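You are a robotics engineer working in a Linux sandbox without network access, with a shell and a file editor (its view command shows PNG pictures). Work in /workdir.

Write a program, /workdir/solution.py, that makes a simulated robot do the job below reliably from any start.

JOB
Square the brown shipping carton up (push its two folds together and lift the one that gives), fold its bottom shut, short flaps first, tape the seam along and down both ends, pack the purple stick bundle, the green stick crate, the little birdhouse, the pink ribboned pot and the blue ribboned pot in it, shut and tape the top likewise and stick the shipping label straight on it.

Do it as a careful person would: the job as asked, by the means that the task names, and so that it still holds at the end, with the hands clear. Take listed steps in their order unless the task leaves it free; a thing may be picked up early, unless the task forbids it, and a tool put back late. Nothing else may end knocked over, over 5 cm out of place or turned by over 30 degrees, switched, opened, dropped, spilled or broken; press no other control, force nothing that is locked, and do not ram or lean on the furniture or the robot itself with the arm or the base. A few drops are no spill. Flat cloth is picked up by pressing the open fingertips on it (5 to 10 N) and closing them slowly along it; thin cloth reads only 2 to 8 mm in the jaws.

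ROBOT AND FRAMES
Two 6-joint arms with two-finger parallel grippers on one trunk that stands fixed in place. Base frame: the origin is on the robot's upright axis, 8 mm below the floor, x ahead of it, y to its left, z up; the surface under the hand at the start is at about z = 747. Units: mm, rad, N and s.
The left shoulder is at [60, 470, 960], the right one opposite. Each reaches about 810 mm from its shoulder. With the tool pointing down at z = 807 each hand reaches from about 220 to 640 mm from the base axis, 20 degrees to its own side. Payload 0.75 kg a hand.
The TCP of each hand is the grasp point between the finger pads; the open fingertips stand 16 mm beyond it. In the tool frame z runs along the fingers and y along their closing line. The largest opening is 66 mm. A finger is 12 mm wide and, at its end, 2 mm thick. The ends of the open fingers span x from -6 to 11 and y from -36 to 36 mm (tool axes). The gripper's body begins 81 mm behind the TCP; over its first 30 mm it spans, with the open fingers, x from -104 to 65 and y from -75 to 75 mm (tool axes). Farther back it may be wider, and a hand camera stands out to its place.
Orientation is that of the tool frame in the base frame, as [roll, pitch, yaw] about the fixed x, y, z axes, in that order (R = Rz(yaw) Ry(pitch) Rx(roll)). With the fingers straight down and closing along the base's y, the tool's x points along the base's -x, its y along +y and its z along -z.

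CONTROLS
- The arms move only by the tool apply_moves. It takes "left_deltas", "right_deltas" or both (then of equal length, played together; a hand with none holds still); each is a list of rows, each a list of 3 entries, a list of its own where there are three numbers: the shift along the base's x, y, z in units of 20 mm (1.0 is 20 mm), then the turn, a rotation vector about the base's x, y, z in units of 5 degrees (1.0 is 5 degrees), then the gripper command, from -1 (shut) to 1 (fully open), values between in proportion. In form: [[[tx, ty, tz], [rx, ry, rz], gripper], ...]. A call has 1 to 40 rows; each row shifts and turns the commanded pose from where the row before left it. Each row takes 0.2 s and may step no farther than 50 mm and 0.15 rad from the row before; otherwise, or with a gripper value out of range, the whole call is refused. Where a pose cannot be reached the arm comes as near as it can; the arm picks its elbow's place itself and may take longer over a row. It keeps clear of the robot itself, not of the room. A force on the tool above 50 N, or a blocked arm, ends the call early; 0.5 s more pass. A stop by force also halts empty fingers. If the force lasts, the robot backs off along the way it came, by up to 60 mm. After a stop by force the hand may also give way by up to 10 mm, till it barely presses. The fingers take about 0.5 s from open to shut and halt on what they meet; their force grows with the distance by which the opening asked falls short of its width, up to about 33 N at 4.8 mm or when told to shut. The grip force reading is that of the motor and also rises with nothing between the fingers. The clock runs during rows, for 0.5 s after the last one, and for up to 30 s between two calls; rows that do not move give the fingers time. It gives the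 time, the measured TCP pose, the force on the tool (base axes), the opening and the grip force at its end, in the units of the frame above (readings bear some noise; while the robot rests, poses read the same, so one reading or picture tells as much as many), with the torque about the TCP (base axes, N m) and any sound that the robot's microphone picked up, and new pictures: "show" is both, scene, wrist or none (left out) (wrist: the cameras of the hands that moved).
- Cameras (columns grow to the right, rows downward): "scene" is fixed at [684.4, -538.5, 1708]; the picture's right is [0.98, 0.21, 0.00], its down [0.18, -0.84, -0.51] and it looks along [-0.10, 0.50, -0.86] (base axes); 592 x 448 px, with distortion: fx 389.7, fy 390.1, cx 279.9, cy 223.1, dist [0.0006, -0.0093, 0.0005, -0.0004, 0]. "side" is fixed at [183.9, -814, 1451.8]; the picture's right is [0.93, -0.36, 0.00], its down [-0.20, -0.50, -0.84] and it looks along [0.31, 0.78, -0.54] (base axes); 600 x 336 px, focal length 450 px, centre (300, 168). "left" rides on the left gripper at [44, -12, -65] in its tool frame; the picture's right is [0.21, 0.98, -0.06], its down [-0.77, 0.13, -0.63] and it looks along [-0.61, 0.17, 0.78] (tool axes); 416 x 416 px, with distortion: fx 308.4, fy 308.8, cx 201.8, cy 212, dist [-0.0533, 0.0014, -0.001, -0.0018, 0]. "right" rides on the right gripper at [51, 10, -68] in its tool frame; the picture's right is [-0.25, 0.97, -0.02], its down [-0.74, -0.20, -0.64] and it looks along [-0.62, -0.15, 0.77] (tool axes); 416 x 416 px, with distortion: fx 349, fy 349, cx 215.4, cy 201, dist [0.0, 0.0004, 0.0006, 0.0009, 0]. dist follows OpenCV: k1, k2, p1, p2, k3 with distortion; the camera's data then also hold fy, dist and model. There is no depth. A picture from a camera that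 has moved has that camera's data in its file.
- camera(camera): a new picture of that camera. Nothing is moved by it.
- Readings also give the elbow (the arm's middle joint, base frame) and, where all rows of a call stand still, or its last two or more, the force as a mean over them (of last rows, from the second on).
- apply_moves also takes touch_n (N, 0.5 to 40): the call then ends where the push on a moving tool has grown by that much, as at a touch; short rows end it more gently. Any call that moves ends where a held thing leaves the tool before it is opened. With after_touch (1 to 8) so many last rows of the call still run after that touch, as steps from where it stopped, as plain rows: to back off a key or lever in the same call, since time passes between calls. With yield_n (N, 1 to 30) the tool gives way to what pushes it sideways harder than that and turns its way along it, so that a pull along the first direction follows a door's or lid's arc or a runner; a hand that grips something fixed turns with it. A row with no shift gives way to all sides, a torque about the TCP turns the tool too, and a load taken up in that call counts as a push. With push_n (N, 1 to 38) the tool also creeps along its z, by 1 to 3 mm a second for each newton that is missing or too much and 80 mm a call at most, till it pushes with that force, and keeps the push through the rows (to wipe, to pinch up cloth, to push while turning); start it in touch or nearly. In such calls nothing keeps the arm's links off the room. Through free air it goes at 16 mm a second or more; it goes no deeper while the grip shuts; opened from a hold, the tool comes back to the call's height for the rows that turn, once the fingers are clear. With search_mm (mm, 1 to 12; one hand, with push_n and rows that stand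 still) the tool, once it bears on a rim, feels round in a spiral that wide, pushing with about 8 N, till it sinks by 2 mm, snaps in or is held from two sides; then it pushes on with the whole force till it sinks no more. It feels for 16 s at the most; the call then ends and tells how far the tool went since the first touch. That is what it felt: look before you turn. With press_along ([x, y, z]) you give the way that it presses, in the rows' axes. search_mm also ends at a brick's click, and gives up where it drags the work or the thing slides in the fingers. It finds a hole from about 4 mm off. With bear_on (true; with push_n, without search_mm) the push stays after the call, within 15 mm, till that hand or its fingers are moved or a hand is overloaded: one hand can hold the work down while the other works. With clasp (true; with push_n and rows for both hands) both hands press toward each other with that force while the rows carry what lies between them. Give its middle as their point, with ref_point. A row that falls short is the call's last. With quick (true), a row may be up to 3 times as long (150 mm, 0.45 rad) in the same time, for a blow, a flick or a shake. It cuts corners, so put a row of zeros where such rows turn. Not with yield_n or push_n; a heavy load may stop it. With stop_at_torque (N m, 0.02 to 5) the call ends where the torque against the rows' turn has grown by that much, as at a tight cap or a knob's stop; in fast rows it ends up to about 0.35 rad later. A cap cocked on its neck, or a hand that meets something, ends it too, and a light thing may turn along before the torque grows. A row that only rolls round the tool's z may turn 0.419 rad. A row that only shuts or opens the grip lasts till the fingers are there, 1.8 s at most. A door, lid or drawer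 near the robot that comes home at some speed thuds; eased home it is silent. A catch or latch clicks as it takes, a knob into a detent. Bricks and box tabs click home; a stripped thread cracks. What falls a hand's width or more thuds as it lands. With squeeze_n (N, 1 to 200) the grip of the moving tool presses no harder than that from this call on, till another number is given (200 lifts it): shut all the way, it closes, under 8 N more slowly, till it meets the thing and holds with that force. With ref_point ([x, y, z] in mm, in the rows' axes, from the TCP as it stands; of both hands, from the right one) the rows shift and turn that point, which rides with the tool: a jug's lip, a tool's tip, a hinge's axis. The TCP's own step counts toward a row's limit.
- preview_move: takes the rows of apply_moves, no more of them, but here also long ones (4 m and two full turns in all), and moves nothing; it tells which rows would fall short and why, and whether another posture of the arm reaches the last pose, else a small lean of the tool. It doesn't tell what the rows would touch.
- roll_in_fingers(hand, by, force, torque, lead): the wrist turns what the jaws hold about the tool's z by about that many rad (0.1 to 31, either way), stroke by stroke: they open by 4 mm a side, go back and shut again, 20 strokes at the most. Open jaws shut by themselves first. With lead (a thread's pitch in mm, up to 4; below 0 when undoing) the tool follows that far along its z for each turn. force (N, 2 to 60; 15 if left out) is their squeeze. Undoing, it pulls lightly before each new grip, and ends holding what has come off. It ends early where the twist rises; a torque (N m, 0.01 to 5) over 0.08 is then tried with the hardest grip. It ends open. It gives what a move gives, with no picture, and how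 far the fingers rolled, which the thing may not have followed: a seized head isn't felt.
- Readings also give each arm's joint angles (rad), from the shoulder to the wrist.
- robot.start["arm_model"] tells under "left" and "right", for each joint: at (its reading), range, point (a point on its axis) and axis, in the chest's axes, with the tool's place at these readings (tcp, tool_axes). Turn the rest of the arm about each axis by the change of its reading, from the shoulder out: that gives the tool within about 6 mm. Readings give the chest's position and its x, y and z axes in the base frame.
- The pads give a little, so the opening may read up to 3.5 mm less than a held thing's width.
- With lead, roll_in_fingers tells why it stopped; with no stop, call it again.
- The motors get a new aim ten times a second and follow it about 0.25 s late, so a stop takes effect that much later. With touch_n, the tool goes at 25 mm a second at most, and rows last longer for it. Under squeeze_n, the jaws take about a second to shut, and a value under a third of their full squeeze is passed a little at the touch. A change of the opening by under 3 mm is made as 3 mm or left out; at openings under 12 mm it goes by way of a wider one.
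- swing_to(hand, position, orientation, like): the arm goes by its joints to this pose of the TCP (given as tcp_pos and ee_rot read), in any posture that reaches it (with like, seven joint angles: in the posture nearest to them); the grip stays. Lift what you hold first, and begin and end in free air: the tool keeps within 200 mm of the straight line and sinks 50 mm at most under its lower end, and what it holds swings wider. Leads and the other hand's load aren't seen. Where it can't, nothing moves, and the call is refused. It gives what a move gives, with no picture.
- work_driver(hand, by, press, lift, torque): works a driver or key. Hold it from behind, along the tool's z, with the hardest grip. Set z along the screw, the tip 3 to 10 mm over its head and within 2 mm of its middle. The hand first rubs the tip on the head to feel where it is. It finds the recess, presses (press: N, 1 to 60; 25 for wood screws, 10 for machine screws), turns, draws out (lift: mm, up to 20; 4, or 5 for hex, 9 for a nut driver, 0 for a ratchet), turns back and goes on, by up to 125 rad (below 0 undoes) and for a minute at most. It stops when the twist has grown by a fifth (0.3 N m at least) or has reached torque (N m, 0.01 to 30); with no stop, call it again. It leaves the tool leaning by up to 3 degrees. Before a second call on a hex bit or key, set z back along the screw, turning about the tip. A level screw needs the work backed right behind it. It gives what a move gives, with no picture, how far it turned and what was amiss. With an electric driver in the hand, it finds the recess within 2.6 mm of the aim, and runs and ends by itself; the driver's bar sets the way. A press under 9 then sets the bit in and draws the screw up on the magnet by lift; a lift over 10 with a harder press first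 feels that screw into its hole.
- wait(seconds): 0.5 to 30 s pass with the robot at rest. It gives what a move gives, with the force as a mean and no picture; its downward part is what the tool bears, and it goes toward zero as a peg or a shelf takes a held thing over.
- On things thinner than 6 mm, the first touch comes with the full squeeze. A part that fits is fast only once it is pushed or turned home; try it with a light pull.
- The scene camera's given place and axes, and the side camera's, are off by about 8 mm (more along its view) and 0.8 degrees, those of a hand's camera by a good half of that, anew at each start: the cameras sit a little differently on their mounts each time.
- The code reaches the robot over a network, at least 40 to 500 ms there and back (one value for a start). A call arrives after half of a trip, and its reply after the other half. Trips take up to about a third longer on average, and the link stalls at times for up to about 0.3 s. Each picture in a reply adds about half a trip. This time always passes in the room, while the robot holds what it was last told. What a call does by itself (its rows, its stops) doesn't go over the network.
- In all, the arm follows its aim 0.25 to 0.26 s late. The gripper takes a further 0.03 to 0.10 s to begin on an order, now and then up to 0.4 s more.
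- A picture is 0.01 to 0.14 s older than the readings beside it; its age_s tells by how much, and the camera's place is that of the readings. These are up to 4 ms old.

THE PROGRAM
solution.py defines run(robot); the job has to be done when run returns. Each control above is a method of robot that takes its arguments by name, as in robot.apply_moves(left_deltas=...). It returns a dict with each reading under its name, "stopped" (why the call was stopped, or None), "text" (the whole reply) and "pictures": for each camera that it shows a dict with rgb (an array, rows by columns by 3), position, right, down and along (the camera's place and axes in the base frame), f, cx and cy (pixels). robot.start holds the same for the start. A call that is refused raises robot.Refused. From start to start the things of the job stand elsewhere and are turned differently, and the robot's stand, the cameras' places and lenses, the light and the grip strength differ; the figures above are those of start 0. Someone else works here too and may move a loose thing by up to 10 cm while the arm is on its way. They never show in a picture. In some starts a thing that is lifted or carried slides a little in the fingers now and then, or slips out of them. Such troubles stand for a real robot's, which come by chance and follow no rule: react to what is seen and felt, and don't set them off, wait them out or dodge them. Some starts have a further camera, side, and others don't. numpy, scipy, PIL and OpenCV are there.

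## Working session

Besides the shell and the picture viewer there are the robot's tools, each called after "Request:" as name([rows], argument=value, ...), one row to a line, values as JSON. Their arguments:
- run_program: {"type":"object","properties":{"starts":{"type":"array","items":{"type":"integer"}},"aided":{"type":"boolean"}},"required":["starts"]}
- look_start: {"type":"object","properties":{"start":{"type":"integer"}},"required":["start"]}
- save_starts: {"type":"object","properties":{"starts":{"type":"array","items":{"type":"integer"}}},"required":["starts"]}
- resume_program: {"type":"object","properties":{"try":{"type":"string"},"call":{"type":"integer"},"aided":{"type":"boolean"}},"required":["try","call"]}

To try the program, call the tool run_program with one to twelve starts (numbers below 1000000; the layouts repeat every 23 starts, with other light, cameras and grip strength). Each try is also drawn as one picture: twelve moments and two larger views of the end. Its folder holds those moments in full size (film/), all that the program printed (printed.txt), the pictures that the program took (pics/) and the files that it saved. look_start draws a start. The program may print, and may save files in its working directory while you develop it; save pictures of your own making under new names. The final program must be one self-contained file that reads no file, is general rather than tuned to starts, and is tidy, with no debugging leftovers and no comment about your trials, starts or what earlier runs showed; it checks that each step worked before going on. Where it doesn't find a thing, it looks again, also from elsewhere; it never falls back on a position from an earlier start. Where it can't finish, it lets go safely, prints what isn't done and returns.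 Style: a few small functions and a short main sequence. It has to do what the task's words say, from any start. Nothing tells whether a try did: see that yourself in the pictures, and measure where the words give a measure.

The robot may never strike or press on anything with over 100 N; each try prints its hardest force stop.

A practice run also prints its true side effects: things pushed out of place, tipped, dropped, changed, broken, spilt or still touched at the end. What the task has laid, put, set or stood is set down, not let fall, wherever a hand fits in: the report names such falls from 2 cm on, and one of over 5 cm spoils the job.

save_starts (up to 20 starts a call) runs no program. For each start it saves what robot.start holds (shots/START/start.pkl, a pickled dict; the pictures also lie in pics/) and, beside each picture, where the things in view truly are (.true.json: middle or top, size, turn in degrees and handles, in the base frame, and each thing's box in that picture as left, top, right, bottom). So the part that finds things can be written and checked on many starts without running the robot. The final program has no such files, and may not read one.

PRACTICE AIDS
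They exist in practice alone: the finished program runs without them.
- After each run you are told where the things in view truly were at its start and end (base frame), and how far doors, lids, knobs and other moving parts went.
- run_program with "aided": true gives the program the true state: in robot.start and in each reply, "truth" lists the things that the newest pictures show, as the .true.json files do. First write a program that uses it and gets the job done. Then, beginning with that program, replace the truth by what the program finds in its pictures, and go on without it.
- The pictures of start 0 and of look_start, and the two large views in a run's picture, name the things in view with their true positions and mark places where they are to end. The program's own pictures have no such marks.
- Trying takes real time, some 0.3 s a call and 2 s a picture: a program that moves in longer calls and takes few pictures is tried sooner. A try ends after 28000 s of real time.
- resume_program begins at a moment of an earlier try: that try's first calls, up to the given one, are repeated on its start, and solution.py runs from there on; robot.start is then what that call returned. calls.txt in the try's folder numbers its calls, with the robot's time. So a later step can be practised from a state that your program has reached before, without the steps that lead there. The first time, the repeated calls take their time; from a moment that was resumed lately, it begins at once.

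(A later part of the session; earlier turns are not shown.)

```bash
cd /workdir && cat src/e_sight.py src/f_carry.py
```

```text
# ---------------------------------------------------------------- finding things

# Colours by the logarithms of red and of blue over green.
COLOURS = {"grey": (0, 0), "table": (-0.22, 0.13), "pale": (0.05, -0.15), "brown": (0.2, -0.3), "purple": (0.6, 0.75), "green": (-0.42, -0.7),
           "pink": (0.95, 0.47), "blue": (-0.75, 0.58), "red": (0.78, -0.05)}
SHADES = [*COLOURS, "white", "dark"]
CARDBOARD = "brown or pale, maybe purple green pink blue"


def balance(camera, views):
    """Takes a camera's grey from its own fingers, the only part of its pictures that is always dark."""
    pictures = np.array([view.rgb for view in views if view.camera is camera])
    brightest = pictures.max((0, 3))
    fingers = ndimage.binary_erosion(brightest < cv2.threshold(brightest, 0, 1, cv2.THRESH_OTSU)[0], iterations=5)
    camera.grey = pictures[:, fingers].mean((0, 1))


@lru_cache(64)
def classified(view):
    """Each pixel's place in the list of shades; the camera's own fingers count as dark."""
    rgb = (cv2.GaussianBlur(view.rgb, (0, 0), 0.6) / view.camera.grey + 0.03).astype(np.float32)
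    tint = np.log(rgb[..., ::2] / rgb[..., 1:2])
    nearest = np.argmin([((tint - colour) ** 2).sum(-1) for colour in COLOURS.values()], 0)
    dark = ndimage.binary_opening((nearest == 0) & (rgb[..., 1] < 1.9), iterations=2)
    white = cv2.morphologyEx(np.uint8((nearest <= 1) & (rgb[..., 0] > 2.6)), cv2.MORPH_CLOSE, np.ones((7, 7)))
    tool = view.camera.arm.pose_at(view.motors)
    fingers = silhouette(view, [tool(finger_points(view.opening, side)[:30]) for side in (1, -1)])
    return np.select([fingers > 0, white > 0, dark], [SHADES.index(shade) for shade in ("dark", "white", "dark")], nearest)


@lru_cache(64)
def evidence(view, colour):
    """From 1 where a pixel has one of these colours to -1 where not; the dark robot may hide anything."""
    sure = colour.partition("maybe")[0]
    votes = np.float32([1 if shade in sure else 0 if shade in colour + "dark" else -1 for shade in SHADES])
    return cv2.GaussianBlur(votes[classified(view)], (0, 0), 1.2)


def silhouette(view, parts):
    canvas = np.zeros(view.rgb.shape[:2], np.uint8)
    for part in parts:
        corners = (np.clip(view.project(part), -3000, 3000) * 16).astype(np.int32)
        cv2.fillConvexPoly(canvas, cv2.convexHull(corners), 1, shift=4)
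    return canvas


def support(views, colour, parts):
    """How many pixels speak for a body of these convex parts, less those that speak against it."""
    masks = [silhouette(view, parts) for view in views]
    return sum(cv2.mean(evidence(view, colour), mask)[0] * cv2.countNonZero(mask) for view, mask in zip(views, masks))


def likeness(views, colour, parts):
    """From 0 to 1: how well a body's outline fits the patch of its colour."""
    hits, misses = 0, 30
    for view in views:
        votes, inside = evidence(view, colour), silhouette(view, parts)
        around = cv2.dilate(inside, np.ones((21, 21))) > inside
        hits += votes[inside > 0].clip(0).sum()
        misses += votes[around].clip(0).sum() - votes[inside > 0].clip(None, 0).sum()
    return hits / (hits + misses)


def climb(score, start, steps, rounds=(1, -0.5, 0.3)):
    """The best values near the start; those with no step stay."""
    values, steps = np.array(start, float), np.diag(steps)[np.flatnonzero(steps)]
    for size in rounds:
        simplex = np.eye(len(steps) + 1)[:, 1:] * size
        values = values + minimize(lambda x: -score(values + x @ steps), simplex[0], method="Nelder-Mead",
                                   options=dict(initial_simplex=simplex, xatol=abs(size) / 8, fatol=np.inf)).x @ steps
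    return values


def level(x, y, z, yaw):
    return Pose((x, y, z), turn(Z, yaw))


def chart(views, colour, height):
    """Spots 5 mm apart on a level, and the mean evidence of a colour at each."""
    spots = grid(np.arange(100, 900, 5), np.arange(-700, 700, 5), (height,)).reshape(160, 280, 3)
    total, weights = 0, 0.05
    for view in views:
        votes = view.sample(evidence(view, colour), spots)
        steepness = ((view.pose.p[2] - height) / np.linalg.norm(view.pose.p - spots, axis=-1)) ** 4
        total, weights = total + votes * steepness, weights + np.abs(votes) * steepness
    return spots, total / weights


def showing(views, point, most=8):
    """The views that show a point best."""
    return sorted(views, key=lambda view: (np.abs(view.project(point) / view.camera.size - 0.5).max() > 0.5,
                                           unit(point - view.pose.p)[2]))[:most]


def disc(x, y, z, radius):
    return Block(Pose((x, y, z)), (2 * radius, 2 * radius, 0), radius).outline(0)


def upright(*size, radius=0):
    return [Block(Pose(Z * size[2] / 2), size, radius)]


# A thing's telling colour and the convex parts that have it, the turn that leaves them alike, its solid shape,
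# the least and most width in the fingers, the height of its frame above the table, and its weight.
Thing = namedtuple("Thing", "colour parts symmetry blocks widths height kg", defaults=(None, 0, 0.03))
THINGS = {
    "flat carton": Thing("brown or pale", [np.vstack([grid(span, (cut - 289.5, -50), (1, 13)), grid(span, (119.5 - cut,), (1, 7))])
                                   for span, cut in (((-47, 47), 0), ((-134, 134), 4))], 180,
                         [Block(Pose((0, -85, 6)), (272, 412, 12))]),
    "tape gun": Thing("red or pink", [disc(36, 8.5, 24, 37.4), grid((-151, -25), (-28, -8), (-12, 12))], 360,
                      [Block(Pose((36, 8.5, 0)), (110, 110, 56), 55), Block(Pose((-88, -18, 0)), (126, 24, 30)),
                       Block(level(112, -33, 0, -32), (92, 36, 56), 12)], (16, 28), 29, 0.3),
    "label": Thing("white, maybe pale", [grid((-57, 57), (-38, 38), (0,))], 180, [Block(Pose((35, 0, -38)), (110, 110, 76))], (-1, 3), 75),
    "purple stick bundle": Thing("purple", [grid((13 * end, 55 * end), (-15, 15), (1, 23)) for end in (1, -1)], 180,
                                 upright(112, 30, 24), (20, 42)),
    "green stick crate": Thing("green", [grid((x, 36), (y, 22), (4, 31)) * (end, end, 1) for x, y in ((-36, 13), (27, -22))
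                                         for end in (1, -1)], 180, upright(74, 48, 32), (40, 54)),
    "little birdhouse": Thing("green", [np.vstack([grid((0,), (-23, 23), (62,)), grid((x,), (-23, 23), (42,))])
                                        for x in (-23, 23)], 180, upright(50, 48, 62), (30, 56)),
    "pink ribboned pot": Thing("pink", [disc(0, 0, 57, 21)], 1, upright(50, 50, 61, radius=24), (40, 55)),
    "blue ribboned pot": Thing("blue", [disc(0, 0, 57, 21)], 1, upright(50, 50, 61, radius=24), (40, 55))}


def solids(name, pose):
    return [Block(pose @ block.pose, 2 * block.half, block.radius) for block in THINGS[name].blocks]


def locate(views, name, guess, region, climbing=0):
    """The pose of a thing within a region, level with a guess and turned like it, and how well it fits there."""
    colour, parts, symmetry = THINGS[name][:3]
    middle, found = np.mean(parts[0], 0), []
    spots, votes = chart(views, colour, guess(middle)[2])
    blur = np.ptp(np.vstack(parts)[:, :2], axis=0).min() / 15
    heat = ndimage.gaussian_filter(votes.clip(0), blur) - ndimage.gaussian_filter(votes.clip(0), 2 * blur)
    heat *= region.distance(spots) < 0
    peaks = (heat == ndimage.maximum_filter(heat, 7)) & (heat > max(0.5 * heat.max(), 0.05))
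    starts = [[(*spot - turn(Z, yaw) @ middle, yaw) for yaw in guess.yaw + np.arange(0, symmetry, 36)]
              for spot in spots[peaks][np.argsort(-heat[peaks])[:4]]]
    for group in starts + [[(*guess.p, guess.yaw)]]:
        seen = showing(views, level(*group[0])(middle))

        def score(values):
            return support(seen, colour, [level(*values)(part) for part in parts])

        rough = max((climb(score, start, (8, 8, 0, 12), [2]) for start in group), key=score)
        *place, yaw = climb(score, rough, (4, 4, climbing, 3))
        pose = level(*place, yaw - symmetry * np.round((yaw - guess.yaw) / symmetry))
        fit = likeness(seen, colour, [pose(part) for part in parts]) * (region.distance(pose.p) < 0)
        shown = sum(np.abs(view.sample(evidence(view, colour), pose([(parts[0] + middle) / 2]))).mean() for view in seen)
        found.append((fit * min(shown, 1), pose, fit))
    return max(found, key=lambda option: option[0])[1:]


def remember(rig, name, pose):
    rig.things[name], rig.room[name] = pose, solids(name, pose)
    return pose


def overlook(rig, arm, target, bearing=0):
    """A list with a view of a target from above, from the arm's side or so many degrees round from there."""
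    toward = turn(Z, -arm.side * bearing) @ unit((arm.mount - target) * (X + Y))
    return look(rig, arm, target, [target + toward * out + Z * up for out, up in ((110, 330), (190, 280), (260, 230))])


def see(rig, name, views=()):
    """Finds a thing anew in these views, or else in further ones, and notes its place."""
    last, views = rig.things[name], list(views)
    arm = min(rig.arms, key=lambda arm: (bool(arm.held), np.linalg.norm(arm.mount - last.p)))
    for bearing in (0, 50, -50, None):
        pose, fit = locate(views, name, last, Block(last, (400, 400, 400), 200)) if views else (None, 0);views and seen_log(rig,name,pose,fit)
        if fit > 0.62:
            return remember(rig, name, pose)
        expect(bearing is not None, f"the {name} is not to be seen")
        views += overlook(rig, arm, last.p, bearing)


def fit_carton(views, guess, loose):
    """The carton that fits the views best, and how well; `loose` tells if its shear and each upper flap may differ."""
    def carton(values):
        box = Carton(Pose(guess.pose.p + (*values[:2], 0), turn(Z, values[2]) @ guess.pose.R), guess.shear + values[3],
                     np.minimum(guess.upper + values[4:], np.maximum(guess.upper, 90)), guess.lower)
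        return box.but(pose=box.pose + Z * (guess.wall(FRONT).p - box.wall(FRONT).p))

    def score(values):
        return support(views, CARDBOARD, carton(values).panels()) - 0.5 * values[4:] @ values[4:]

    rough = climb(score, np.zeros(8), (10, 10, 5, 6 * loose[0], 0, 0, 0, 0), (2, -1))
    box = carton(climb(score, rough, (3, 3, 1.5, *np.multiply(loose, (2, 8, 8, 8, 8)))))
    return box, likeness(views, CARDBOARD, box.panels())


def view_carton(rig, guess, arms):
    middle = guess.bulk()[0].pose.p
    rig.carton, rig.room["carton"] = guess, guess.bulk()
    return [view for arm, (ahead, aside) in product(arms, ((120, 220), (-80, 250))) for view in look(
        rig, arm, middle, [middle + (ahead - less, (aside + less / 2) * arm.side, 300 - less) for less in (0, 40, 80)])]


def see_carton(rig, guess, arms, loose=(0, 1, 1, 1, 1), others=()):
    """Finds the carton near a guess, or near one of some others, and notes it; returns these hands' views of it."""
    views = view_carton(rig, guess, arms)
    box, fit = max((fit_carton(views, one, loose) for one in (guess, *others)), key=lambda option: option[1]);carton_log(rig,guess,box,fit,views)
    expect(fit > 0.85, "the carton does not stand as it should")
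    rig.carton, rig.room["carton"] = box, box.bulk()
    return views


def reach_carton(rig, ways):
    """Brings hands to the start of their ways and makes sure that the carton is still where it was seen."""
    rig.travel(ways)
    views = [snap(rig, arm) for arm in ways];carton_log(rig,rig.carton,rig.carton,likeness(views, CARDBOARD, rig.carton.panels()),views,'near')
    expect(likeness(views, CARDBOARD, rig.carton.panels()) > 0.6, "the carton is not where it was")


def table_top(views, flat):
    """The space over the table, as a block whose middle lies in the table's surface."""
    spots, votes = chart(views, "table pale brown purple green pink blue red", flat.p[2])
    patches = ndimage.label(ndimage.binary_opening(ndimage.gaussian_filter(votes, 1) > 0, iterations=3))[0]
    bare = (patches == np.bincount(patches[patches > 0]).argmax()) & (chart(views, "table", flat.p[2])[1] > 0)
    middle, size, yaw = cv2.minAreaRect(spots[ndimage.binary_opening(bare, iterations=2)][:, :2].astype(np.float32))
    return Block(level(*middle, flat.p[2], yaw), (*size, 300))


def leaning_board(views, spots, table):
    """The board with the folding instructions; most of the spots that the views have in common lie on it."""
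    def board(values):
        return Block(level(*values) @ Pose((0, 0, 137), turn(Y, 30)), (10, 430, 310))

    start = (*np.median(spots[(spots[:, 2] > table + 30) & (spots[:, 0] > 600)], 0)[:2], table, 0)
    seen = showing(views, vec(*start[:3]), 14)
    return board(climb(lambda values: support(seen, "white grey pale brown", [board(values).outline(-1, -0.3)]), start, (20, 20, 0, 4)))


def take_stock(rig):
    """Calibrates the arms and finds everything on the table."""
    rig.room = {"table": [Block(Pose((500, 0, 735)), (2000, 2000, 200))], "board": [Block(Pose((900, 0, 735)), (520, 2000, 600))]}
    views = survey(rig)
    spots = calibrate(rig.arms, views);keep(rig,views,spots)
    chart_table(rig, views, spots)


def chart_table(rig, views, spots):
    for arm in rig.arms:
        balance(arm.camera, views)
    ahead = Pose((430, 0, 740))
    flat, fit = locate(views, "flat carton", ahead, Block(ahead, (700, 1000, 300)), 4)
    expect(fit > 0.85, "the flat carton is not to be seen")
    rig.table, height = table_top(views, flat), flat.p[2]
    rig.room = {"table": [Block(Pose((500, 0, height - 50)), (2000, 2000, 100))],
                "stand": [Block(Pose((0, 0, 735)), (360, 1400, 200))], "board": [leaning_board(views, spots, height)]}
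    for name, thing in THINGS.items():
        pose, fit = locate(views, name, Pose(rig.table.pose.p + Z * thing.height), rig.table);seen_log(rig,name,pose,fit)
        remember(rig, name, pose)
        if fit < 0.7:
            see(rig, name)
    rig.place, rig.gun_home = level(380, -28, height, 33), rig.things["tape gun"]


# ---------------------------------------------------------------- handling loose things

SHUTTING, ROLLS = [None, 0, 0, 0, 0], (1, -1)
TILTS, SKEWS = (0, 15, -15, 30, -30, 42, -42, 52, -52), (0, 7, -7, 15, -15, 30, -30)
# The height at which each good is held, and the turn after which it can be held alike.
GOODS = {"purple stick bundle": (21, 180), "green stick crate": (27, 180), "little birdhouse": (42, 90),
         "pink ribboned pot": (48, 20), "blue ribboned pot": (48, 20)}
GUN_GRIP = placed(TIP, vec(-37, -17, -8), axes(-Z, X))


def pad(side, opening=OPEN):
    """The end of one finger's pad, in the tool frame."""
    return TIP + Y * side * opening / 2


def pressing(spot, opening, force, heading, slant, roll):
    """The way of a hand that bears on a spot with its fingertips and leaves; it leans toward a heading."""
    touch = placed(TIP - X * roll * min(slant / 6, 6), spot, turn(Z, heading) @ turn(Y, slant) @ axes(-Z, -X * roll))
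    return [[Step(touch + Z * 35, opening), touch, Step(touch, None, -Z * force)], [touch, touch + Z * 35]]


def braced(rig, arm, way, **pace):
    """Leads one arm along a way while the other stays where it is and takes up the sideways push."""
    other = rig.other(arm)
    forces = [other.force * Z - step.force * (X + Y) for step in steps_of(way)]
    rig.move({arm: way, other: [Step(other.aim, None, force) for force in forces]}, **pace)


def apart(a, b):
    """How far two poses differ, in mm at a hand's width from their origins."""
    return np.linalg.norm(a.p - b.p) + 50 * np.linalg.norm(a.R - b.R)


def approach(rig, name, plan):
    """Brings hands to the start of the ways planned for a thing's pose, anew if it has moved; returns the ways."""
    for _ in range(4):
        before = rig.things[name]
        ways = plan(before)
        rig.travel(ways)
        now = see(rig, name, [snap(rig, arm) for arm in ways])
        if apart(now, before) < 15:
            ways = {arm: carried_along(way, now @ before.inv) for arm, way in ways.items()}
            rig.travel(ways)
            return ways
    raise Trouble(f"the {name} does not stay in its place")


def carried_along(way, motion):
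    if isinstance(way, (list, tuple)):
        return [carried_along(leg, motion) for leg in way]
    step = Step.of(way)
    return Step(step.to and motion @ step.to, step.grip, motion.R @ step.force)


def reaching(name, grip):
    return [Step(grip @ Pose(-Z * 55) + Z * 25, min(THINGS[name].widths[1] + 20, OPEN)), Step(grip)]


def holding(name, tilt):
    return Pose(Z * (GOODS[name][0] - abs(tilt) / 7), turn(Y, tilt) @ DOWN)


def holds(name, tilt, skew=0):
    """The poses of a hand on a thing, in the thing's frame; it may be askew as far as the open jaws allow."""
    if name not in GOODS:
        return [GUN_GRIP @ Pose(R=turn(Z, skew))] * (tilt == 0 and abs(skew) < 20)
    step, width = GOODS[name][1], 2 * THINGS[name].blocks[0].half[1]
    fits = abs(skew) <= min(OPEN - width, step / 2)
    return [Pose(R=turn(Z, angle + skew)) @ holding(name, tilt) for angle in range(0, 360, step) if fits]


def access(rig, arm, name, pose, tilt, blocks):
    return max(rig.leeway(arm, reaching(name, pose @ hold), blocks) for hold in holds(name, tilt))


def pick_up(rig, arm, name, grips):
    """Grips a thing with the first of these poses in its own frame that the hand has room for."""
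    def plan(pose):
        return {arm: rig.choose(arm, (reaching(name, pose @ hold) for hold in grips), [name])}

    grip = approach(rig, name, plan)[arm][-1].to
    rig.go(arm, grip, speed=60)
    rig.settle(arm)
    rig.go(arm, SHUTTING);log(rig.robot.n,'grip',name,arm.name,arm.width)
    least, most = THINGS[name].widths
    expect(least <= arm.width <= most, f"the fingers did not shut on the {name} as they should")
    arm.held, arm.hold = name, GUN_GRIP if name == "tape gun" else rig.things[name].inv @ grip
    arm.cargo = np.vstack([block.outline(-1, 1) for block in solids(name, arm.hold.inv)])
    arm.load = THINGS[name].kg, arm.hold.inv(X * 10)
    del rig.room[name]


def lower(rig, arm, grip, wider):
    """Sets down what a hand holds and opens the fingers by so much; returns where the thing then stands."""
    name, pose = arm.held, grip @ arm.hold.inv
    rig.go(arm, grip + Z * 15, speed=80)
    rig.go(arm, Step(grip + -Z, None, -2 * Z), speed=40)
    arm.unload()
    rig.go(arm, Step(grip, min(arm.width + wider, OPEN)), None, None)
    return remember(rig, name, pose)


def set_down(rig, arm, pose):
    """Carries what a hand holds to a pose on the table and leaves it there."""
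    name, grip = arm.held, pose @ arm.hold
    rig.travel({arm: [grip + Z * 70, grip]})
    lower(rig, arm, grip, 25)
    rig.go(arm, reaching(name, grip)[0].to, speed=80)
    see(rig, name, [snap(rig, arm)])
```

```bash
cd /workdir && cat src/g_square.py src/h_fold.py src/i_tape.py
```

```text
# ---------------------------------------------------------------- squaring and turning the carton

NAIL = vec(8, 0, 16)
# By how many degrees the carton is opened and tipped and the left hand leans, and the hands' push.
BREAKING = [(5, 0, 17, 12), (8, 0, 17, 18), (15, 0, 17, 16), (27, 0, 17, 12)]
SQUARING = [(40, 0, 17, 10), (60, 1, 18, 8), (75, 6, 24, 7), (90, 14, 30, 7), (107, 25, 36, 7), (128, 37, 44, 8),
            (107, 23, 38, 5), (92, 12, 33, 3), (80, 6, 28, 1), (68, 3, 22, 0)]


def squeezing(flat, rows, gap=0, lifts=(0, 0)):
    """The ways of both hands, each with the edges of its fingertips on one of the carton's two folds."""
    def steps(opened, tipped, lean, force):
        foot = vec(0, -120 - 115 * (1 - np.cos(np.radians(min(opened, 75)))), CARD)
        folds = foot + turn(X, tipped) @ Y * 240, foot - turn(X, tipped - opened) @ Y * 170
        return [Step(flat @ placed(NAIL, fold + vec(0, side * gap, lift), turn(X, -side * tilt) @ turn(Z, 90 * side) @ DOWN),
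                     16, flat.R @ unit(folds[1] - folds[0]) * force * side)
                for side, fold, tilt, lift in zip((1, -1), folds, (lean, 8), lifts)]

    return list(zip(*(steps(*row) for row in rows)))


def beside_folds(flat, force, gap, lifts):
    return squeezing(flat, [(2, 0, 17, force)], gap, lifts)


def squaring(flat):
    return list(zip(beside_folds(flat, 0, 9, (100, 100)), beside_folds(flat, 0, 9, (0, 0)), squeezing(flat, SQUARING)))


def break_open(rig, flat, height):
    """Pushes the folds together and lifts the right one; tells whether the carton gave.

    It gives only if the fingertips bear on the creases themselves, so their heights are taken from the table."""
    def nails():
        return np.array([flat.inv(arm.pose(NAIL)) for arm in rig.arms])

    rig.both(beside_folds(flat, 0, 9, (12, 6)), speed=90)
    rig.settle(*rig.arms)
    rig.both([Step(step.to, None, -3 * Z) for step, in beside_folds(flat, 0, 9, (-4, -12))], speed=25)
    wanted = nails()[:, 2] + (0.3, height)
    lifts = wanted - (CARD, CARD + 6)
    for _ in range(4):
        rig.both(beside_folds(flat, 0, 9, lifts), speed=25)
        rig.both(beside_folds(flat, 3, 0, lifts), speed=25)
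        miss = nails()[:, 2] - wanted
        if np.abs(miss).max() < 0.9:
            break
        lifts -= miss
    rig.both(beside_folds(flat, 8, 0, lifts))
    span = np.linalg.norm(np.diff(nails(), axis=0));log(rig.robot.n,'wanted',wanted,'miss',miss,'span %.0f'%span)
    if span > 398:
        for row in BREAKING:
            rig.both(squeezing(flat, [row], 0, lifts), speed=30)
        log('  span %.0f'%np.linalg.norm(np.diff(nails(), axis=0)))
        if 6 < span - np.linalg.norm(np.diff(nails(), axis=0)) < 24:
            return True
    rig.both(beside_folds(flat, 4, 0, lifts), speed=50)
    for lift in (5, 100):
        rig.both(beside_folds(flat, 0, 12, (lift, lift)))
    return False


def opened(flat):
    """The tube that a flat carton springs back to once it has been squared."""
    return Carton(flat @ Pose((0, -112, 81), turn(Y, -90)), 24)


def square_up(rig):
    if rig.carton:
        return
    for height in (7, 9, 5.5, 8, 10.5, 7):
        approach(rig, "flat carton", lambda pose: dict(zip(rig.arms, squaring(pose))))
        flat = rig.things["flat carton"]
        if break_open(rig, flat, height):
            break
    else:
        raise Trouble("neither fold of the carton gives")
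    rig.both(squeezing(flat, SQUARING), speed=60, rate=25)
    for gap, lifts in ((12, (10, 10)), (30, (110, 60))):
        rig.both(squeezing(flat, SQUARING[-1:], gap, lifts))
    del rig.room["flat carton"], rig.things["flat carton"]
    rig.bound_for = opened(flat)
    see_carton(rig, opened(flat), rig.arms, (1, 0, 0, 0, 0))
    park(rig, rig.right)


def carried(box, end):
    """Poses of the carton from one rest to another, clear of the table in between."""
    def lowest(pose):
        return box.but(pose=pose).bulk()[0].outline(-1, 1)[:, 2].min()

    poses = [box.pose.toward(end, part) for part in np.linspace(0, 1, 7)]
    return [pose + Z * (lowest(end) + 22 - lowest(pose)) for pose in poses] + [end + -Z * 2]


def upending(box, place, slant, along, roll):
    """The way of a hand that takes the lying carton by its uppermost flap, stands it at a place and leaves."""
    grip = box.pose.inv @ box.flap(BACK, -8) @ placed(TIP, vec(0, along, 52), turn(X, slant) @ axes(-Z, y=X * roll))
    before, after = (pose @ grip @ Pose(-Z * 60) for pose in (box.pose, place))
    return [[Step(before, 50), box.pose @ grip, SHUTTING], [pose @ grip for pose in carried(box, place)],
            [None, 50, 50, 50, after]]


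def carry_carton(rig, arm, way, end):
    expect(arm.width > 1, "the fingers missed the carton's flap")
    arm.held, rig.bound_for = "carton", end
    rig.go(arm, way, speed=70, rate=25)
    arm.held, rig.carton, rig.room["carton"] = None, end, end.bulk()


def stand_up(rig, leaving=()):
    """Stands the lying carton at its place; the right hand, if it holds it, leaves by this way."""
    left, right = rig.arms
    box = rig.carton
    if box.pose.R[2, 2] > 0.5:
        return
    place = rig.place + Z * (LID if box.lower.any() else FLAP_END)
    take, carry, leave = way = rig.choose(left, (upending(box, place, *style) for style in product((-15, -30, 0, -45), (60, 30), ROLLS)),
                                          ["carton"], 10)
    reach_carton(rig, {left: way})
    rig.go(left, take, speed=60);log(rig.robot.n,'flap',left.width)
    rig.go(right, leaving, speed=50)
    park(rig, right)
    carry_carton(rig, left, carry, box.but(pose=place, shear=box.shear / 2))
    rig.go(left, leave, speed=70)
    see_carton(rig, rig.carton, rig.arms, (box.shear != 0, 1, 1, 1, 1))


def toppling(box, place, pitch):
    """The way of a hand that takes the upturned carton by the end of a flap it stands on, lays it down and leaves."""
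    grip = placed(TIP, vec(-HALF_WIDTH, -91, 24 - FLAP_END), turn(X, -pitch) @ axes(Y, y=-X))
    return [[Step(box.pose @ (grip + vec(0, -55, 110)), 30), box.pose @ (grip + -Y * 50)],
            [Step(box.pose @ grip, None, box.pose.R @ Y * 3), SHUTTING, box.pose @ grip],
            [pose @ grip for pose in carried(box, place)],
            [Step(place @ (grip + -X * 6), 16), None, None, place @ (grip + vec(-6, -65, 15))]]


def lying_down(place):
    """The carton on its side, open toward the robot, and its pose there as seen from its other end."""
    pose = Pose(place.p + (20, 15, HALF_WIDTH + CARD / 2), turn(Y, -90))
    return Carton(pose, lower=SHUT), pose @ Pose(R=turn(Y, 180))


def lay_down(rig):
    """Lays the upturned carton on its side with the right hand; returns the way by which that hand can leave it."""
    left, right = rig.arms
    box, (lying, toppled) = rig.carton, lying_down(rig.place)
    bear, lift = rig.choose(left, (pressing(box.pose((-60, 30, LID)), 30, 22, box.pose.yaw + 90, *style)
                                   for style in product((30, 15), ROLLS)), ["carton", "other arm"])
    near, take, lay, leave = rig.choose(right, (toppling(box, toppled, pitch) for pitch in (32, 38, 26)),
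                                        ["carton", "table", "other arm"], 10)
    reach_carton(rig, {right: [near, take, lay, leave], left: [bear, lift]})
    rig.go(left, bear, speed=60)
    rig.go(right, near)
    rig.settle(right)
    braced(rig, right, take, speed=35);log(rig.robot.n,'topple',right.width)
    rig.go(left, lift)
    park(rig, left)
    carry_carton(rig, right, lay, lying)
    return leave


def turn_over(rig):
    stand_up(rig, () if rig.carton.lower.any() else lay_down(rig))


# ---------------------------------------------------------------- folding the flaps

SLANTS, SPREAD = (0, 15, -15, 30, -30), -38


def on_flap(box, side, roll, angle, opening, lean=0, force=0, slant=0, along=0, reach=73):
    """A step with the outer fingertip on a flap; the hand leans outward, and is slanted along the hinge."""
    flap = box.flap(side, angle)
    R = box.wall(side).R @ turn(Y, lean) @ turn(X, -slant) @ axes(-Z, y=X * roll)
    finger = pad(roll, max(opening, CARD)) + X * roll * np.clip(slant / 6, -6, 6)
    return Step(placed(finger, flap((CARD / 2, along, reach)), R), opening, -flap.R[:, 0] * force)


def shifted(step, shift, opening=None):
    return Step(step.to + shift, step.grip if opening is None else opening)


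def astride(box, side, step, opening):
    """The steps that set open jaws over a flap's edge and bring it to a step made for an upright flap."""
    away = box.flap(side, box.upper[side])(Z * 88) - box.flap(side, 0)(Z * 88)
    return [shifted(step, shift, opening) for shift in (away + Z * 45, away, 0)]


def spreading(box, side, slant, roll):
    """The way of a hand that bends a flap outward from within."""
    def push(angle, force):
        flap = box.flap(side, angle)
        R = box.wall(side).R @ turn(X, -slant) @ axes(-Z, y=X * roll)
        return Step(placed(pad(roll, CARD), flap((-CARD / 2, 0, 66)), R), 0, flap.R[:, 0] * force)

    first, last = push(box.upper[side] + 16, 0), push(-25, 0)
    return [[shifted(first, Z * 60), first, push(0, 1), push(-20, 2), push(-40, 3), push(-60, 3), push(-80, 4)],
            [push(-55, 1), last, shifted(last, Z * 70)]]


def gathering(box, side, slant, roll):
    """The way of a hand that stands a spread flap up again, leaning out just enough for its neighbours."""
    upright = on_flap(box, side, roll, 0, 0, slant=slant)
    return [[astride(box, side, upright, 45), on_flap(box, side, roll, 8, 45, 0, 3, slant)],
            [shifted(upright, 0, 45), shifted(upright, Z * 50, 45)]]


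def tucking(found, box, side, slant, roll):
    """The way of a hand that pinches a short flap, squares the tube at its place, folds the flap in and leaves."""
    rows = [(0, 0, 0, 0), (15, 0, 0, 0), (17, 30, 0, 2), (28, 34, 3, 3), (45, 34, 10, 4), (65, 26, 20, 5),
            (85, 16, 27, 5), (103, 16, 25, 6), (95, 16, 25, 5), (70, 16, 20, 0)]
    *tuck, ease = [on_flap(box, side, roll, *row, np.interp(row[0], (25, 85), (slant, 0))) for row in rows]
    return [astride(found, side, on_flap(found, side, roll, 0, 0, slant=slant), 45), [0, 0, 0, *tuck],
            [ease, shifted(on_flap(box, side, roll, 50, 16, 20, 0, slant), Z * 62)]]


def closing_back(box, slant):
    """The way of a hand that holds the left flap down with one finger while its jaws bend the back flap over it,
    and then shuts that flap until its open jaws stand across the seam, a fingertip on each long flap."""
    def fork(angle, opening, reach, force=0):
        grip = placed(TIP, vec(0, 64, reach), turn(X, -slant) @ axes(-Z, y=X))
        return Step(box.flap(BACK, angle) @ grip, opening, -Z * force)

    rows = [(15, 20, -20, 0, slant, 62, 12), (5, OPEN, 0, 0, slant, 62, 14), (8, OPEN, 0, 0, slant, 62, 62)]
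    rows += [(angle, OPEN, 6, 3 + angle / 12, slant, 62, 66 - angle / 8) for angle in (25, 45, 60, 75, 88)]
    return [[fork(0, 56, 108), fork(0, 56, 50), fork(0, 56, 5, 5), fork(0, 14, 5, 5), fork(22, 11, 6, 5), fork(44, 11, 9, 5)],
            [on_flap(box, BACK, 1, *row) for row in rows + [(90, OPEN, 0, 24, slant, 62, 54)]]]


def closing_front(box, roll):
    """The way of a hand that pushes the front flap shut, opposite the other hand, bears on it and leaves."""
    def push(angle, force):
        return on_flap(box, FRONT, roll, angle, 0, 35, force, 25, -22, 62)

    shut = [push(angle, np.interp(angle, (-5, 15, 90), (0, 4.5, 10))) for angle in np.linspace(box.upper[FRONT] - 17, 90, 8)]
    return [[shifted(shut[0], Z * 50), *shut, push(90, 18)], [push(90, 0), shifted(push(90, 0), Z * 80)]]


def approach_flaps(rig, sides, make, slants=SLANTS):
    """Brings each hand to the start of a way for its flap; returns the legs of both ways in pairs."""
    ways = {arm: rig.choose(arm, (make(side, *style) for style in product(slants, ROLLS)), ("carton", "other arm"))
            for arm, side in zip(rig.arms, sides)}
    reach_carton(rig, ways)
    return zip(*ways.values())


def bend_flaps(rig, sides, make, slants, angle):
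    """Works two opposite flaps, after which they should rest at about this angle."""
    box = rig.carton
    rig.bound_for = box.but(upper=np.where(np.isin(range(4), sides), angle, box.upper))
    for leg in approach_flaps(rig, sides, partial(make, box), slants):
        rig.both(leg, speed=70)
    park(rig, *rig.arms)
    see_carton(rig, rig.bound_for, rig.arms)


def fold_shut(rig):
    """Folds the upper flaps shut with the carton at its place, short ones first; the left hand stays on the seam."""
    left, right = rig.arms
    if rig.carton.upper[[BACK, FRONT]].max() > 15:
        bend_flaps(rig, (BACK, FRONT), spreading, (38, 45), SPREAD)
    if rig.carton.upper[[BACK, FRONT]].min() < -22:
        bend_flaps(rig, (BACK, FRONT), gathering, (35, 45), -10)
    box = rig.carton.but(pose=rig.place + Z * (rig.carton.pose.p - rig.place.p), shear=0)
    rig.bound_for = box.but(upper=(47, 55, 47, 55))
    enter, tuck, leave = approach_flaps(rig, (LEFT, RIGHT), partial(tucking, rig.carton, box))
    rig.both(enter, speed=60);probe(rig,'enter')
    rig.both(tuck, speed=60);probe(rig,'tucked')
    rig.go(left, leave[0])
    see_carton(rig, box.but(upper=box.upper * (1, 0, 1, 0) + (0, 55, 0, 95)), [left], (0, 1, 0, 1, 0))
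    box = rig.carton
    fork, shut_back = back = rig.choose(left, (closing_back(box, slant) for slant in (58, 64, 52, 68, 48)), ("carton", "other arm"), 22)
    rig.travel({left: back})
    rig.go(left, fork, speed=60);probe(rig,'fork')
    rig.go(right, leave[1])
    shut_front, leave = front = rig.choose(right, (closing_front(box, roll) for roll in ROLLS), ("carton",))
    rig.travel({right: front})
    braced(rig, right, shut_front, speed=60);probe(rig,'front')
    braced(rig, left, shut_back, speed=60)
    rig.go(right, leave);probe(rig,'shut')
    see_shut(rig, [right])


def see_shut(rig, arms):
    views = see_carton(rig, rig.carton.but(upper=SHUT), arms, (0, 1, 0, 1, 0))
    expect(rig.carton.upper.min() > 75, "the long flaps are not shut")
    return views


# ---------------------------------------------------------------- taping

ROLLER = vec(140, -50, 0)
# The roller's place along the seam and above the lid, the gun's tilt, and its push along the seam and upward.
UP_FIRST_END = [(-185, 30, -30), (-175, -36, -30), (-150, -36, -30), (-136, -36, -30, 6), (-136, -5, -30, 6, 2)]
TO_MIDDLE = [(-136, 28, -30, 0, 2), (-117, 28, -30, 1, 1), (-115, 15, -28, 1, -6), (-50, 15, 0, 2, -7), (15, 15, 0, 2, -7)]
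TO_LAST_END = [(70, 15, 15, 2, -7), (116, 15, 40, 2, -6), (130, 15, 48, 2), (147, 12, 52, 2)]
ONTO_LAST_END = [(147, -6, 55, 0, -1), (136, -8, 55, -6, -1)]
DOWN_LAST_END = [(136, height, 55, -6, -1) for height in range(-16, -46, -4)]
TEARING_OFF = [(150, -26, 50), (155, 30, 30), (160, 85, 20)]


def rolling(box, rows):
    """Steps that lead the gun's roller in the plane of the seam; it tapes toward the left wall."""
    def step(along, height, tilt, forward=0, upward=0):
        gun = box.pose @ placed(ROLLER, vec(0, along, LID + height), turn(X, -tilt) @ axes(-X, x=-Z))
        return Step(gun @ GUN_GRIP, None, box.pose.R @ vec(0, forward, upward))

    return [step(*row) for row in rows]


def take_gun(rig):
    pick_up(rig, rig.right, "tape gun", [hold for skew in SKEWS for hold in holds("tape gun", 0, skew)])
    rig.right.contact = GUN_GRIP.inv(ROLLER)
    rig.go(rig.right, rig.right.goal + Z * 70, speed=80)


def step_aside(rig, box):
    """Moves the hand on the seam to a place beside it, out of the gun's path."""
    left = rig.left
    way = rig.choose(left, (pressing(box.pose((57, 45, LID)), OPEN, 20, box.pose.yaw + 30, slant, -1) for slant in (50, 58, 42)),
                     ("carton", "other arm"))
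    rig.go(left, left.goal, left.goal + Z * 35, speed=60)
    rig.travel({left: way})
    rig.go(left, way[0], speed=60)


def lay_tape(rig, way, pushes=(1,)):
    """Rolls the gun along a way, with each of these shares of its push until tape is heard coming off the roll."""
    for push in pushes:
        rig.heard.clear()
        for step in way:
            braced(rig, rig.right, Step(step.to, None, step.force * push), speed=35)
        log('   roller',ints(rig.carton.pose.inv(rig.right.pose(rig.right.contact))-Z*LID))
        if any("rip" in sounds for sounds in rig.heard):
            return
    raise Trouble("no tape comes off the roll")


def tape_tints(views, box):
    """At spots along the seam and down both ends: how much more orange the seam looks than the card beside it."""
    spots = [Pose((0, along, LID)) for along in range(-108, 109, 12)]
    spots += [Pose((0, end * (HALF_LENGTH + 2), LID - down), turn(X, -90 * end)) for end in (-1, 1) for down in (18, 30)]
    patches = np.array([grid(x + np.arange(-8, 9, 2), range(-5, 6), (0,)) for x in (-12, 12, -40, 40)])
    tints = np.zeros(len(spots))
    for (k, spot), view in product(enumerate(box.pose @ spot for spot in spots), views):
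        if unit(view.pose.p - spot.p) @ spot.R[:, 2] > 0.25:
            clear = view.sample(evidence(view, "brown pale red"), spot(patches)).min(1) > 0.5
            tint = np.log(view.sample(view.rgb, spot(patches)).mean(1) + 1) @ (1, 0, -1)
            tints[k] = max(tints[k], *(tint[:2] - tint[2:]) * clear[:2] * clear[2:])
    return tints


def run_tape(rig):
    """Tapes up one end, along the seam that the left hand holds shut, and down the other end."""
    box, right = rig.carton, rig.right
    up, half, onward, onto, down, off = way = [
        rolling(box, rows) for rows in (UP_FIRST_END, TO_MIDDLE, TO_LAST_END, ONTO_LAST_END, DOWN_LAST_END, TEARING_OFF)]
    take_gun(rig)
    rig.travel({right: way});gun_in_hand(rig)
    lay_tape(rig, up, (1, 1.5, 2))
    lay_tape(rig, half)
    step_aside(rig, box)
    lay_tape(rig, onward)
    lay_tape(rig, onto, (1, 1.5, 2))
    for step in down:
        if box.pose.inv(right.pose(right.contact))[2] > LID - 32:
            braced(rig, right, Step(step.to, None, right.force), speed=35)
    log('   end',ints(box.pose.inv(right.pose(right.contact))-Z*LID));braced(rig, right, off, speed=35);gun_in_hand(rig)


def tape_seam(rig, space):
    """Tapes the seam, puts the gun back clear of a space and makes sure that the tape is all there."""
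    left, right = rig.arms
    persist(rig, run_tape, [right])
    rig.go(left, left.goal, left.goal + Z * 60)
    put_back(rig, right, rig.gun_home, space)
    views = see_shut(rig, rig.arms);log('tints',ints(tape_tints(views, rig.carton)[[0,9,18,19,20,21,22]]*100) if views[0] else '')
    expect(tape_tints(views, rig.carton).min() > 0.06, "the tape does not cover the seam and both ends")
```

```bash
cd /workdir && cat src/j_pack.py src/k_label.py src/l_clear.py src/m_main.py
```

```text
# ---------------------------------------------------------------- packing

Berth = namedtuple("Berth", "arm tilt pose room points")
FLOOR = -RIM + CARD / 2


def berths(rig, box, name, gone):
    """Where in the carton a good could be set down, by which arm and with which tilt of the hand."""
    block, found = THINGS[name].blocks[0], []
    spots = grid(np.linspace(-48, 48, 9), np.linspace(-84, 84, 15), (FLOOR,))
    lining = box.but(pose=Pose()).lining()
    for arm, tilt in product(rig.arms, TILTS):
        leeway = access(rig, arm, name, rig.things[name], tilt, rig.blocks(arm, (name, "other arm", *gone))) + 7
        grip = holding(name, tilt)
        shape = np.vstack([block.outline(-0.5), grip(hand_points(2 * block.half[1] + 12))])
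        lowest = shape[np.argsort(shape[:, 2])[:70]]
        for R in [turn(Z, yaw) for yaw in range(0, 360, 15)] if leeway > 2 else ():
            wrists = box.pose(spots + R @ grip(-Z * HAND)) + Z * 100 - arm.mount
            room = np.minimum((REACH - np.linalg.norm(wrists, axis=1)) * 0.7, leeway)
            room = np.minimum(room, clearance(spots[:, None] + shape @ R.T, lining))
            found += [Berth(arm, tilt, Pose(spots[k], R), room[k], spots[k] + lowest @ R.T)
                      for k in np.flatnonzero(room > 2)]
    return found


def arranged(options, placed_last, gap, chance):
    """A berth for each good in turn such that all keep this gap, or None."""
    left = {}
    for name, spots in options.items():
        room = clearance(np.array([spot.points for spot in spots]), placed_last) if placed_last else [gap] * len(spots)
        left[name] = [spot for spot, space in zip(spots, room) if min(space, spot.room) >= gap]
        if not left[name]:
            return None
    if not left:
        return {}
    name = next(iter(left))
    spots = left.pop(name)
    for k in chance.permutation(len(spots))[:3 + len(left)]:
        rest = arranged(left, solids(name, spots[k].pose), gap, chance)
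        if rest is not None:
            return {name: spots[k], **rest}
    return None


def stowage(rig, box):
    """The roomiest berths for the goods on the table, beside those that are packed."""
    names = [name for name in GOODS if name not in rig.packed]
    options = {name: berths(rig, box, name, names[:k]) for k, name in enumerate(names)}
    packed = [block for item in rig.packed.items() for block in solids(*item)]
    for gap in np.arange(12, 1, -0.5) if all(options.values()) else ():
        plan = arranged(options, packed, gap, np.random.default_rng(int(2 * gap)))
        if plan is not None:
            log('stowage',gap,*[f'{b.arm.name[0]}{b.tilt}{ints([*b.pose.p[:2],b.pose.yaw])}' for b in plan.values()])
            return plan
    raise Trouble("the goods find no room in the carton")


def stow(rig, name, berth):
    arm = berth.arm
    pick_up(rig, arm, name, holds(name, berth.tilt))
    rig.go(arm, arm.goal + Z * 70, speed=80)
    down = rig.carton.pose @ berth.pose @ holding(name, berth.tilt)
    above = down + Z * 185 + 40 * unit((arm.mount - down.p) * (X + Y))
    rig.travel({arm: [above, down + Z * 100, down]})
    rig.go(arm, down + Z * 100)
    rig.settle(arm)
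    rig.packed[name] = rig.carton.pose.inv @ lower(rig, arm, down, 12)
    rig.go(arm, down + Z * 100, above, speed=80);stowed_log(rig,arm,name)


def spread_flaps(rig):
    """Bends the flaps outward, out of the hands' way."""
    for sides, slants in (((LEFT, RIGHT), SLANTS), ((BACK, FRONT), (38, 45))):
        if rig.carton.upper[list(sides)].max() > SPREAD + 15:
            bend_flaps(rig, sides, spreading, slants, SPREAD)


def pack(rig):
    spread_flaps(rig)
    for name in GOODS:
        if name not in rig.packed:
            see(rig, name)
    for name, berth in stowage(rig, rig.carton).items():
        park(rig, rig.other(berth.arm))
        stow(rig, name, berth)
        see_carton(rig, rig.carton, rig.arms)


# ---------------------------------------------------------------- the label

PEELING = [(-5, 0, 8), (-20, 0, 20), (-45, 0, 40), (-70, 0, 120)]
LAYING = [(14, 0, 90), (14, 0, 55), (7, 0, 35), (3, 0, 20), (1, 0, 7)]


def label_hold(heading, pitch):
    """A hand that pinches the label's free end, about its middle; x leads to the other end."""
    R = turn(Z, heading) @ turn(Y, pitch) @ axes(X, x=Y)
    return placed(TIP, vec(-43, -np.clip(heading / 2, -24, 24), 0), R)


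def dab(rig, spot, along, slants):
    """Presses the left fingertips on the label; returns the way off it."""
    way = rig.choose(rig.left, (pressing(spot(X * along), 40, 8, spot.yaw, *style) for style in product(slants, ROLLS)),
                     ("carton", "other arm"))
    rig.travel({rig.left: way})
    rig.go(rig.left, way[0], speed=50)
    return way[1]


def stick_label(rig):
    """Lays the label along the front flap with the right hand and presses it down with the left."""
    left, right = rig.arms
    park(rig, left)
    spot = rig.carton.pose @ level(-44, 0, LID, 90)
    pick_up(rig, right, "label", [label_hold(0, pitch) for pitch in (35, 28, 20)])
    feeder = remember(rig, "label", rig.things["label"])
    right.cargo = grid((-38, 38), (-20, 20), (16, 116))
    rig.go(right, [right.goal + feeder.R @ shift for shift in PEELING], speed=40)
    laying = [spot @ (label_hold(0, 20) + shift) for shift in LAYING]
    rig.travel({right: laying})
    rig.go(right, laying, speed=40);probe(rig,'laid')
    right.unload()
    rig.go(left, dab(rig, spot, 38, (30, 15)))
    lift = dab(rig, spot, 0, (30, 15))
    rig.go(right, Step(right.goal + Z * 3, 9), None, None, right.goal + spot.R @ (-30, 0, 5), speed=30)
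    rig.go(right, right.goal + spot.R @ (-60, 0, 45))
    park(rig, right)
    rig.go(left, lift)
    rig.go(left, dab(rig, spot, -38, (45, 55, 30)))
    remember(rig, "label", spot)
    del rig.room["label"]
    see(rig, "label")


# ---------------------------------------------------------------- making room

SQUARING_SPOTS = grid((430, 450, 465), range(-40, 121, 20), (-12, -6, 0))


def swept(rig, ways, blocks=()):
    """The points low over the table that hands on these ways and these blocks take up."""
    points = np.vstack([step.to(hand_points(30)) for step in steps_of(ways) if step.to] + [block.filling() for block in blocks])
    return points[points[:, 2] < rig.place.p[2] + 80]


def passage(box, end):
    return [box.but(pose=pose).bulk()[0] for pose in carried(box, end)]


def squaring_space(rig, flat):
    return swept(rig, squaring(flat), solids("flat carton", flat) + passage(opened(flat), rig.place + Z * FLAP_END))


def turning_space(rig):
    upturned, (lying, toppled) = Carton(rig.place + Z * FLAP_END, upper=SHUT), lying_down(rig.place)
    return swept(rig, toppling(upturned, toppled, 32), passage(upturned, toppled) + passage(lying, rig.place + Z * LID))


def roomy(rig, arm, name, grip):
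    return rig.leeway(arm, reaching(name, grip), rig.blocks(arm, (name, "other arm"))) > -2


def handy(rig, name, pose):
    """Tells whether a thing could be fetched from a pose in its turn; for a good, with the open carton at its place."""
    if name not in GOODS:
        return any(roomy(rig, rig.right, name, pose @ hold) for skew in SKEWS for hold in holds(name, 0, skew))
    before = list(GOODS)[:list(GOODS).index(name) + 1]
    blocks = rig.blocks(rig.left, ("flat carton", "other arm", *before)) + Carton(rig.place + Z * LID, 0, [SPREAD - 12] * 4, SHUT).bulk()
    return any(access(rig, arm, name, pose, tilt, blocks) > 1 for tilt, arm in product(TILTS[:5], rig.arms))


def in_the_way(rig, space):
    return [name for name in (*GOODS, "tape gun") if clearance(space, rig.room[name]) < 12]


def free_spots(rig, name, near, space):
    """Poses for a thing on the table, the nearest first, clear of a space and of all other things."""
    others = rig.blocks(rig.left, (name, "table", "other arm"))
    shifts = 70 * np.sinh(np.linspace(-2.45, 2.45, 41))
    for *shift, arc in sorted(grid(shifts, shifts, shifts[8:33:2]), key=np.linalg.norm):
        pose = level(*near.p + (*shift, 0), near.yaw + 0.6 * arc)
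        blocks = solids(name, pose)
        if (rig.table.distance(blocks[0].outline(0)).max() < -10
                and clearance(np.vstack([block.filling() for block in blocks]), others) > (22 if name in GOODS else 8)
                and clearance(space, blocks) > 20 and (name not in GOODS or handy(rig, name, pose))):
            yield pose


def put_back(rig, arm, near, space):
    """Sets down what a hand holds at the nearest free spot to a pose."""
    for spot in free_spots(rig, arm.held, near, space):
        if roomy(rig, arm, arm.held, spot @ arm.hold):
            log('back',ints((spot.p-near.p)[:2]),round((spot@near.inv).yaw))
            return set_down(rig, arm, spot)
    raise Trouble(f"the {arm.held} finds no room on the table")


def put_aside(rig, name, space):
    """Moves a thing to the nearest free spot; tells whether a hand could do that."""
    grips = [(arm, hold) for skew, tilt, arm in product(SKEWS, TILTS, rig.arms)
             for hold in holds(name, tilt, skew) if roomy(rig, arm, name, rig.things[name] @ hold)]
    for spot in free_spots(rig, name, rig.things[name], space) if grips else ():
        for arm in rig.arms:
            fitting = [hold for hand, hold in grips if hand is arm and roomy(rig, arm, name, spot @ (hold if name in GOODS else GUN_GRIP))]
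            if fitting:
                log('aside',name,arm.name,ints(rig.things[name].p[:2]),'to',ints(spot.p[:2]),round(spot.yaw-rig.things[name].yaw))
                pick_up(rig, arm, name, fitting)
                rig.go(arm, arm.goal + Z * 70, speed=80)
                set_down(rig, arm, spot)
                park(rig, arm)
                return True
    return False


def make_room(rig):
    """Moves aside what is in the way or hard to fetch; returns the pose for squaring the carton."""
    def bother(flat):
        moves = sum(1 if name in GOODS else 2.5 for name in in_the_way(rig, squaring_space(rig, flat)))
        return 150 * moves + apart(flat, rig.things["flat carton"])

    flat = min((level(x, y, rig.place.p[2], yaw) for x, y, yaw in SQUARING_SPOTS), key=bother);log('flat to',ints(flat.p),round(flat.yaw))
    gun_path = Block(rig.place @ Pose((0, -50, 60)), (60, 480, 40))
    space = np.vstack([squaring_space(rig, flat), turning_space(rig), gun_path.filling()])
    if "tape gun" in in_the_way(rig, squaring_space(rig, flat)) or not handy(rig, "tape gun", rig.things["tape gun"]):
        expect(put_aside(rig, "tape gun", squaring_space(rig, flat)), "the tape gun is in the way")
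    for _ in range(9):
        awkward = [name for name in GOODS if name in in_the_way(rig, space) or not handy(rig, name, rig.things[name])]
        if not awkward:
            return flat
        if not any(put_aside(rig, name, space) for name in awkward):
            space = np.vstack([space, Block(rig.things[awkward[0]], (130, 130, 60)).filling()]);log('stuck',awkward)
    raise Trouble("the table is too crowded")


def slide_flat(rig, goal):
    """Draws the flat carton over the table to a pose, with both hands bearing on it."""
    def drawing(arm, flat, slant, roll):
        spot = flat((30, 130 * arm.side - 85, 2 * CARD))
        bear, lift = pressing(spot, 50, 7, 120 * arm.side, slant, roll)
        motions = [flat.toward(goal, part) @ flat.inv for part in (0.5, 1)]
        return [bear, [carried_along(bear[-1], motion) for motion in motions], carried_along(lift, motions[-1])]

    def plan(flat):
        return {arm: rig.choose(arm, (drawing(arm, flat, *style) for style in product((0, 15, 30), ROLLS)),
                                ("flat carton", "table", "other arm")) for arm in rig.arms}

    for _ in range(4):
        if apart(rig.things["flat carton"], goal) < 12:
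            return
        rig.move(approach(rig, "flat carton", plan), speed=50)
        see(rig, "flat carton", [view for arm in rig.arms for view in overlook(rig, arm, goal((0, 100 * arm.side - 85, 0)))])
    raise Trouble("the flat carton does not slide")


# ---------------------------------------------------------------- the job

def prepare(rig):
    slide_flat(rig, make_room(rig))


def seal(rig):
    """Shuts and tapes the upper end of the carton; flaps that some tape holds shut are only taped anew."""
    if rig.carton.upper.min() > 75:
        step_aside(rig, rig.carton)
    else:
        fold_shut(rig)
    tape_seam(rig, rig.carton.bulk()[0].filling() if rig.packed else turning_space(rig))


JOB = [("finding the things", take_stock), ("making room", prepare), ("squaring the carton", square_up),
       ("standing it up", stand_up), ("shutting and taping its bottom", seal), ("turning it over", turn_over),
       ("packing it", pack), ("shutting and taping its top", seal), ("sticking the label on", stick_label)]


def let_go(rig, arms):
    """Puts back what these hands hold and takes them clear of everything."""
    for arm in arms:
        with suppress(Trouble):
            if arm.held not in rig.things:
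                arm.unload()
                rig.go(arm, Step(arm.aim, min(arm.width + 15, OPEN)), None)
            rig.go(arm, arm.goal @ Pose(-Z * 30) + Z * 70, speed=60)
    for arm in reversed(arms):
        with suppress(Trouble):
            if arm.held:
                set_down(rig, arm, rig.things[arm.held])
            park(rig, arm)


def persist(rig, step, arms, tries=4):
    """Does a step; after a mishap these hands get clear, find the carton anew and try again."""
    for attempt in range(1, tries + 1):
        try:
            if attempt > 1 and rig.carton:
                see_carton(rig, rig.carton, arms, (rig.carton.shear != 0, 1, 1, 1, 1), [rig.bound_for])
            return step(rig)
        except Trouble:
            trouble_log(rig)
            let_go(rig, arms)
            if attempt == tries:
                raise


def run(robot):
    rig = Rig(robot)
    for k, (_, step) in enumerate(JOB):
        try:
            persist(rig, step, rig.arms)
        except Trouble as trouble:
            print(f"Stopped, as {trouble}. Not done: {', '.join(what for what, _ in JOB[k:])}.")
            return
    print("The carton is packed, taped and labelled.")
```

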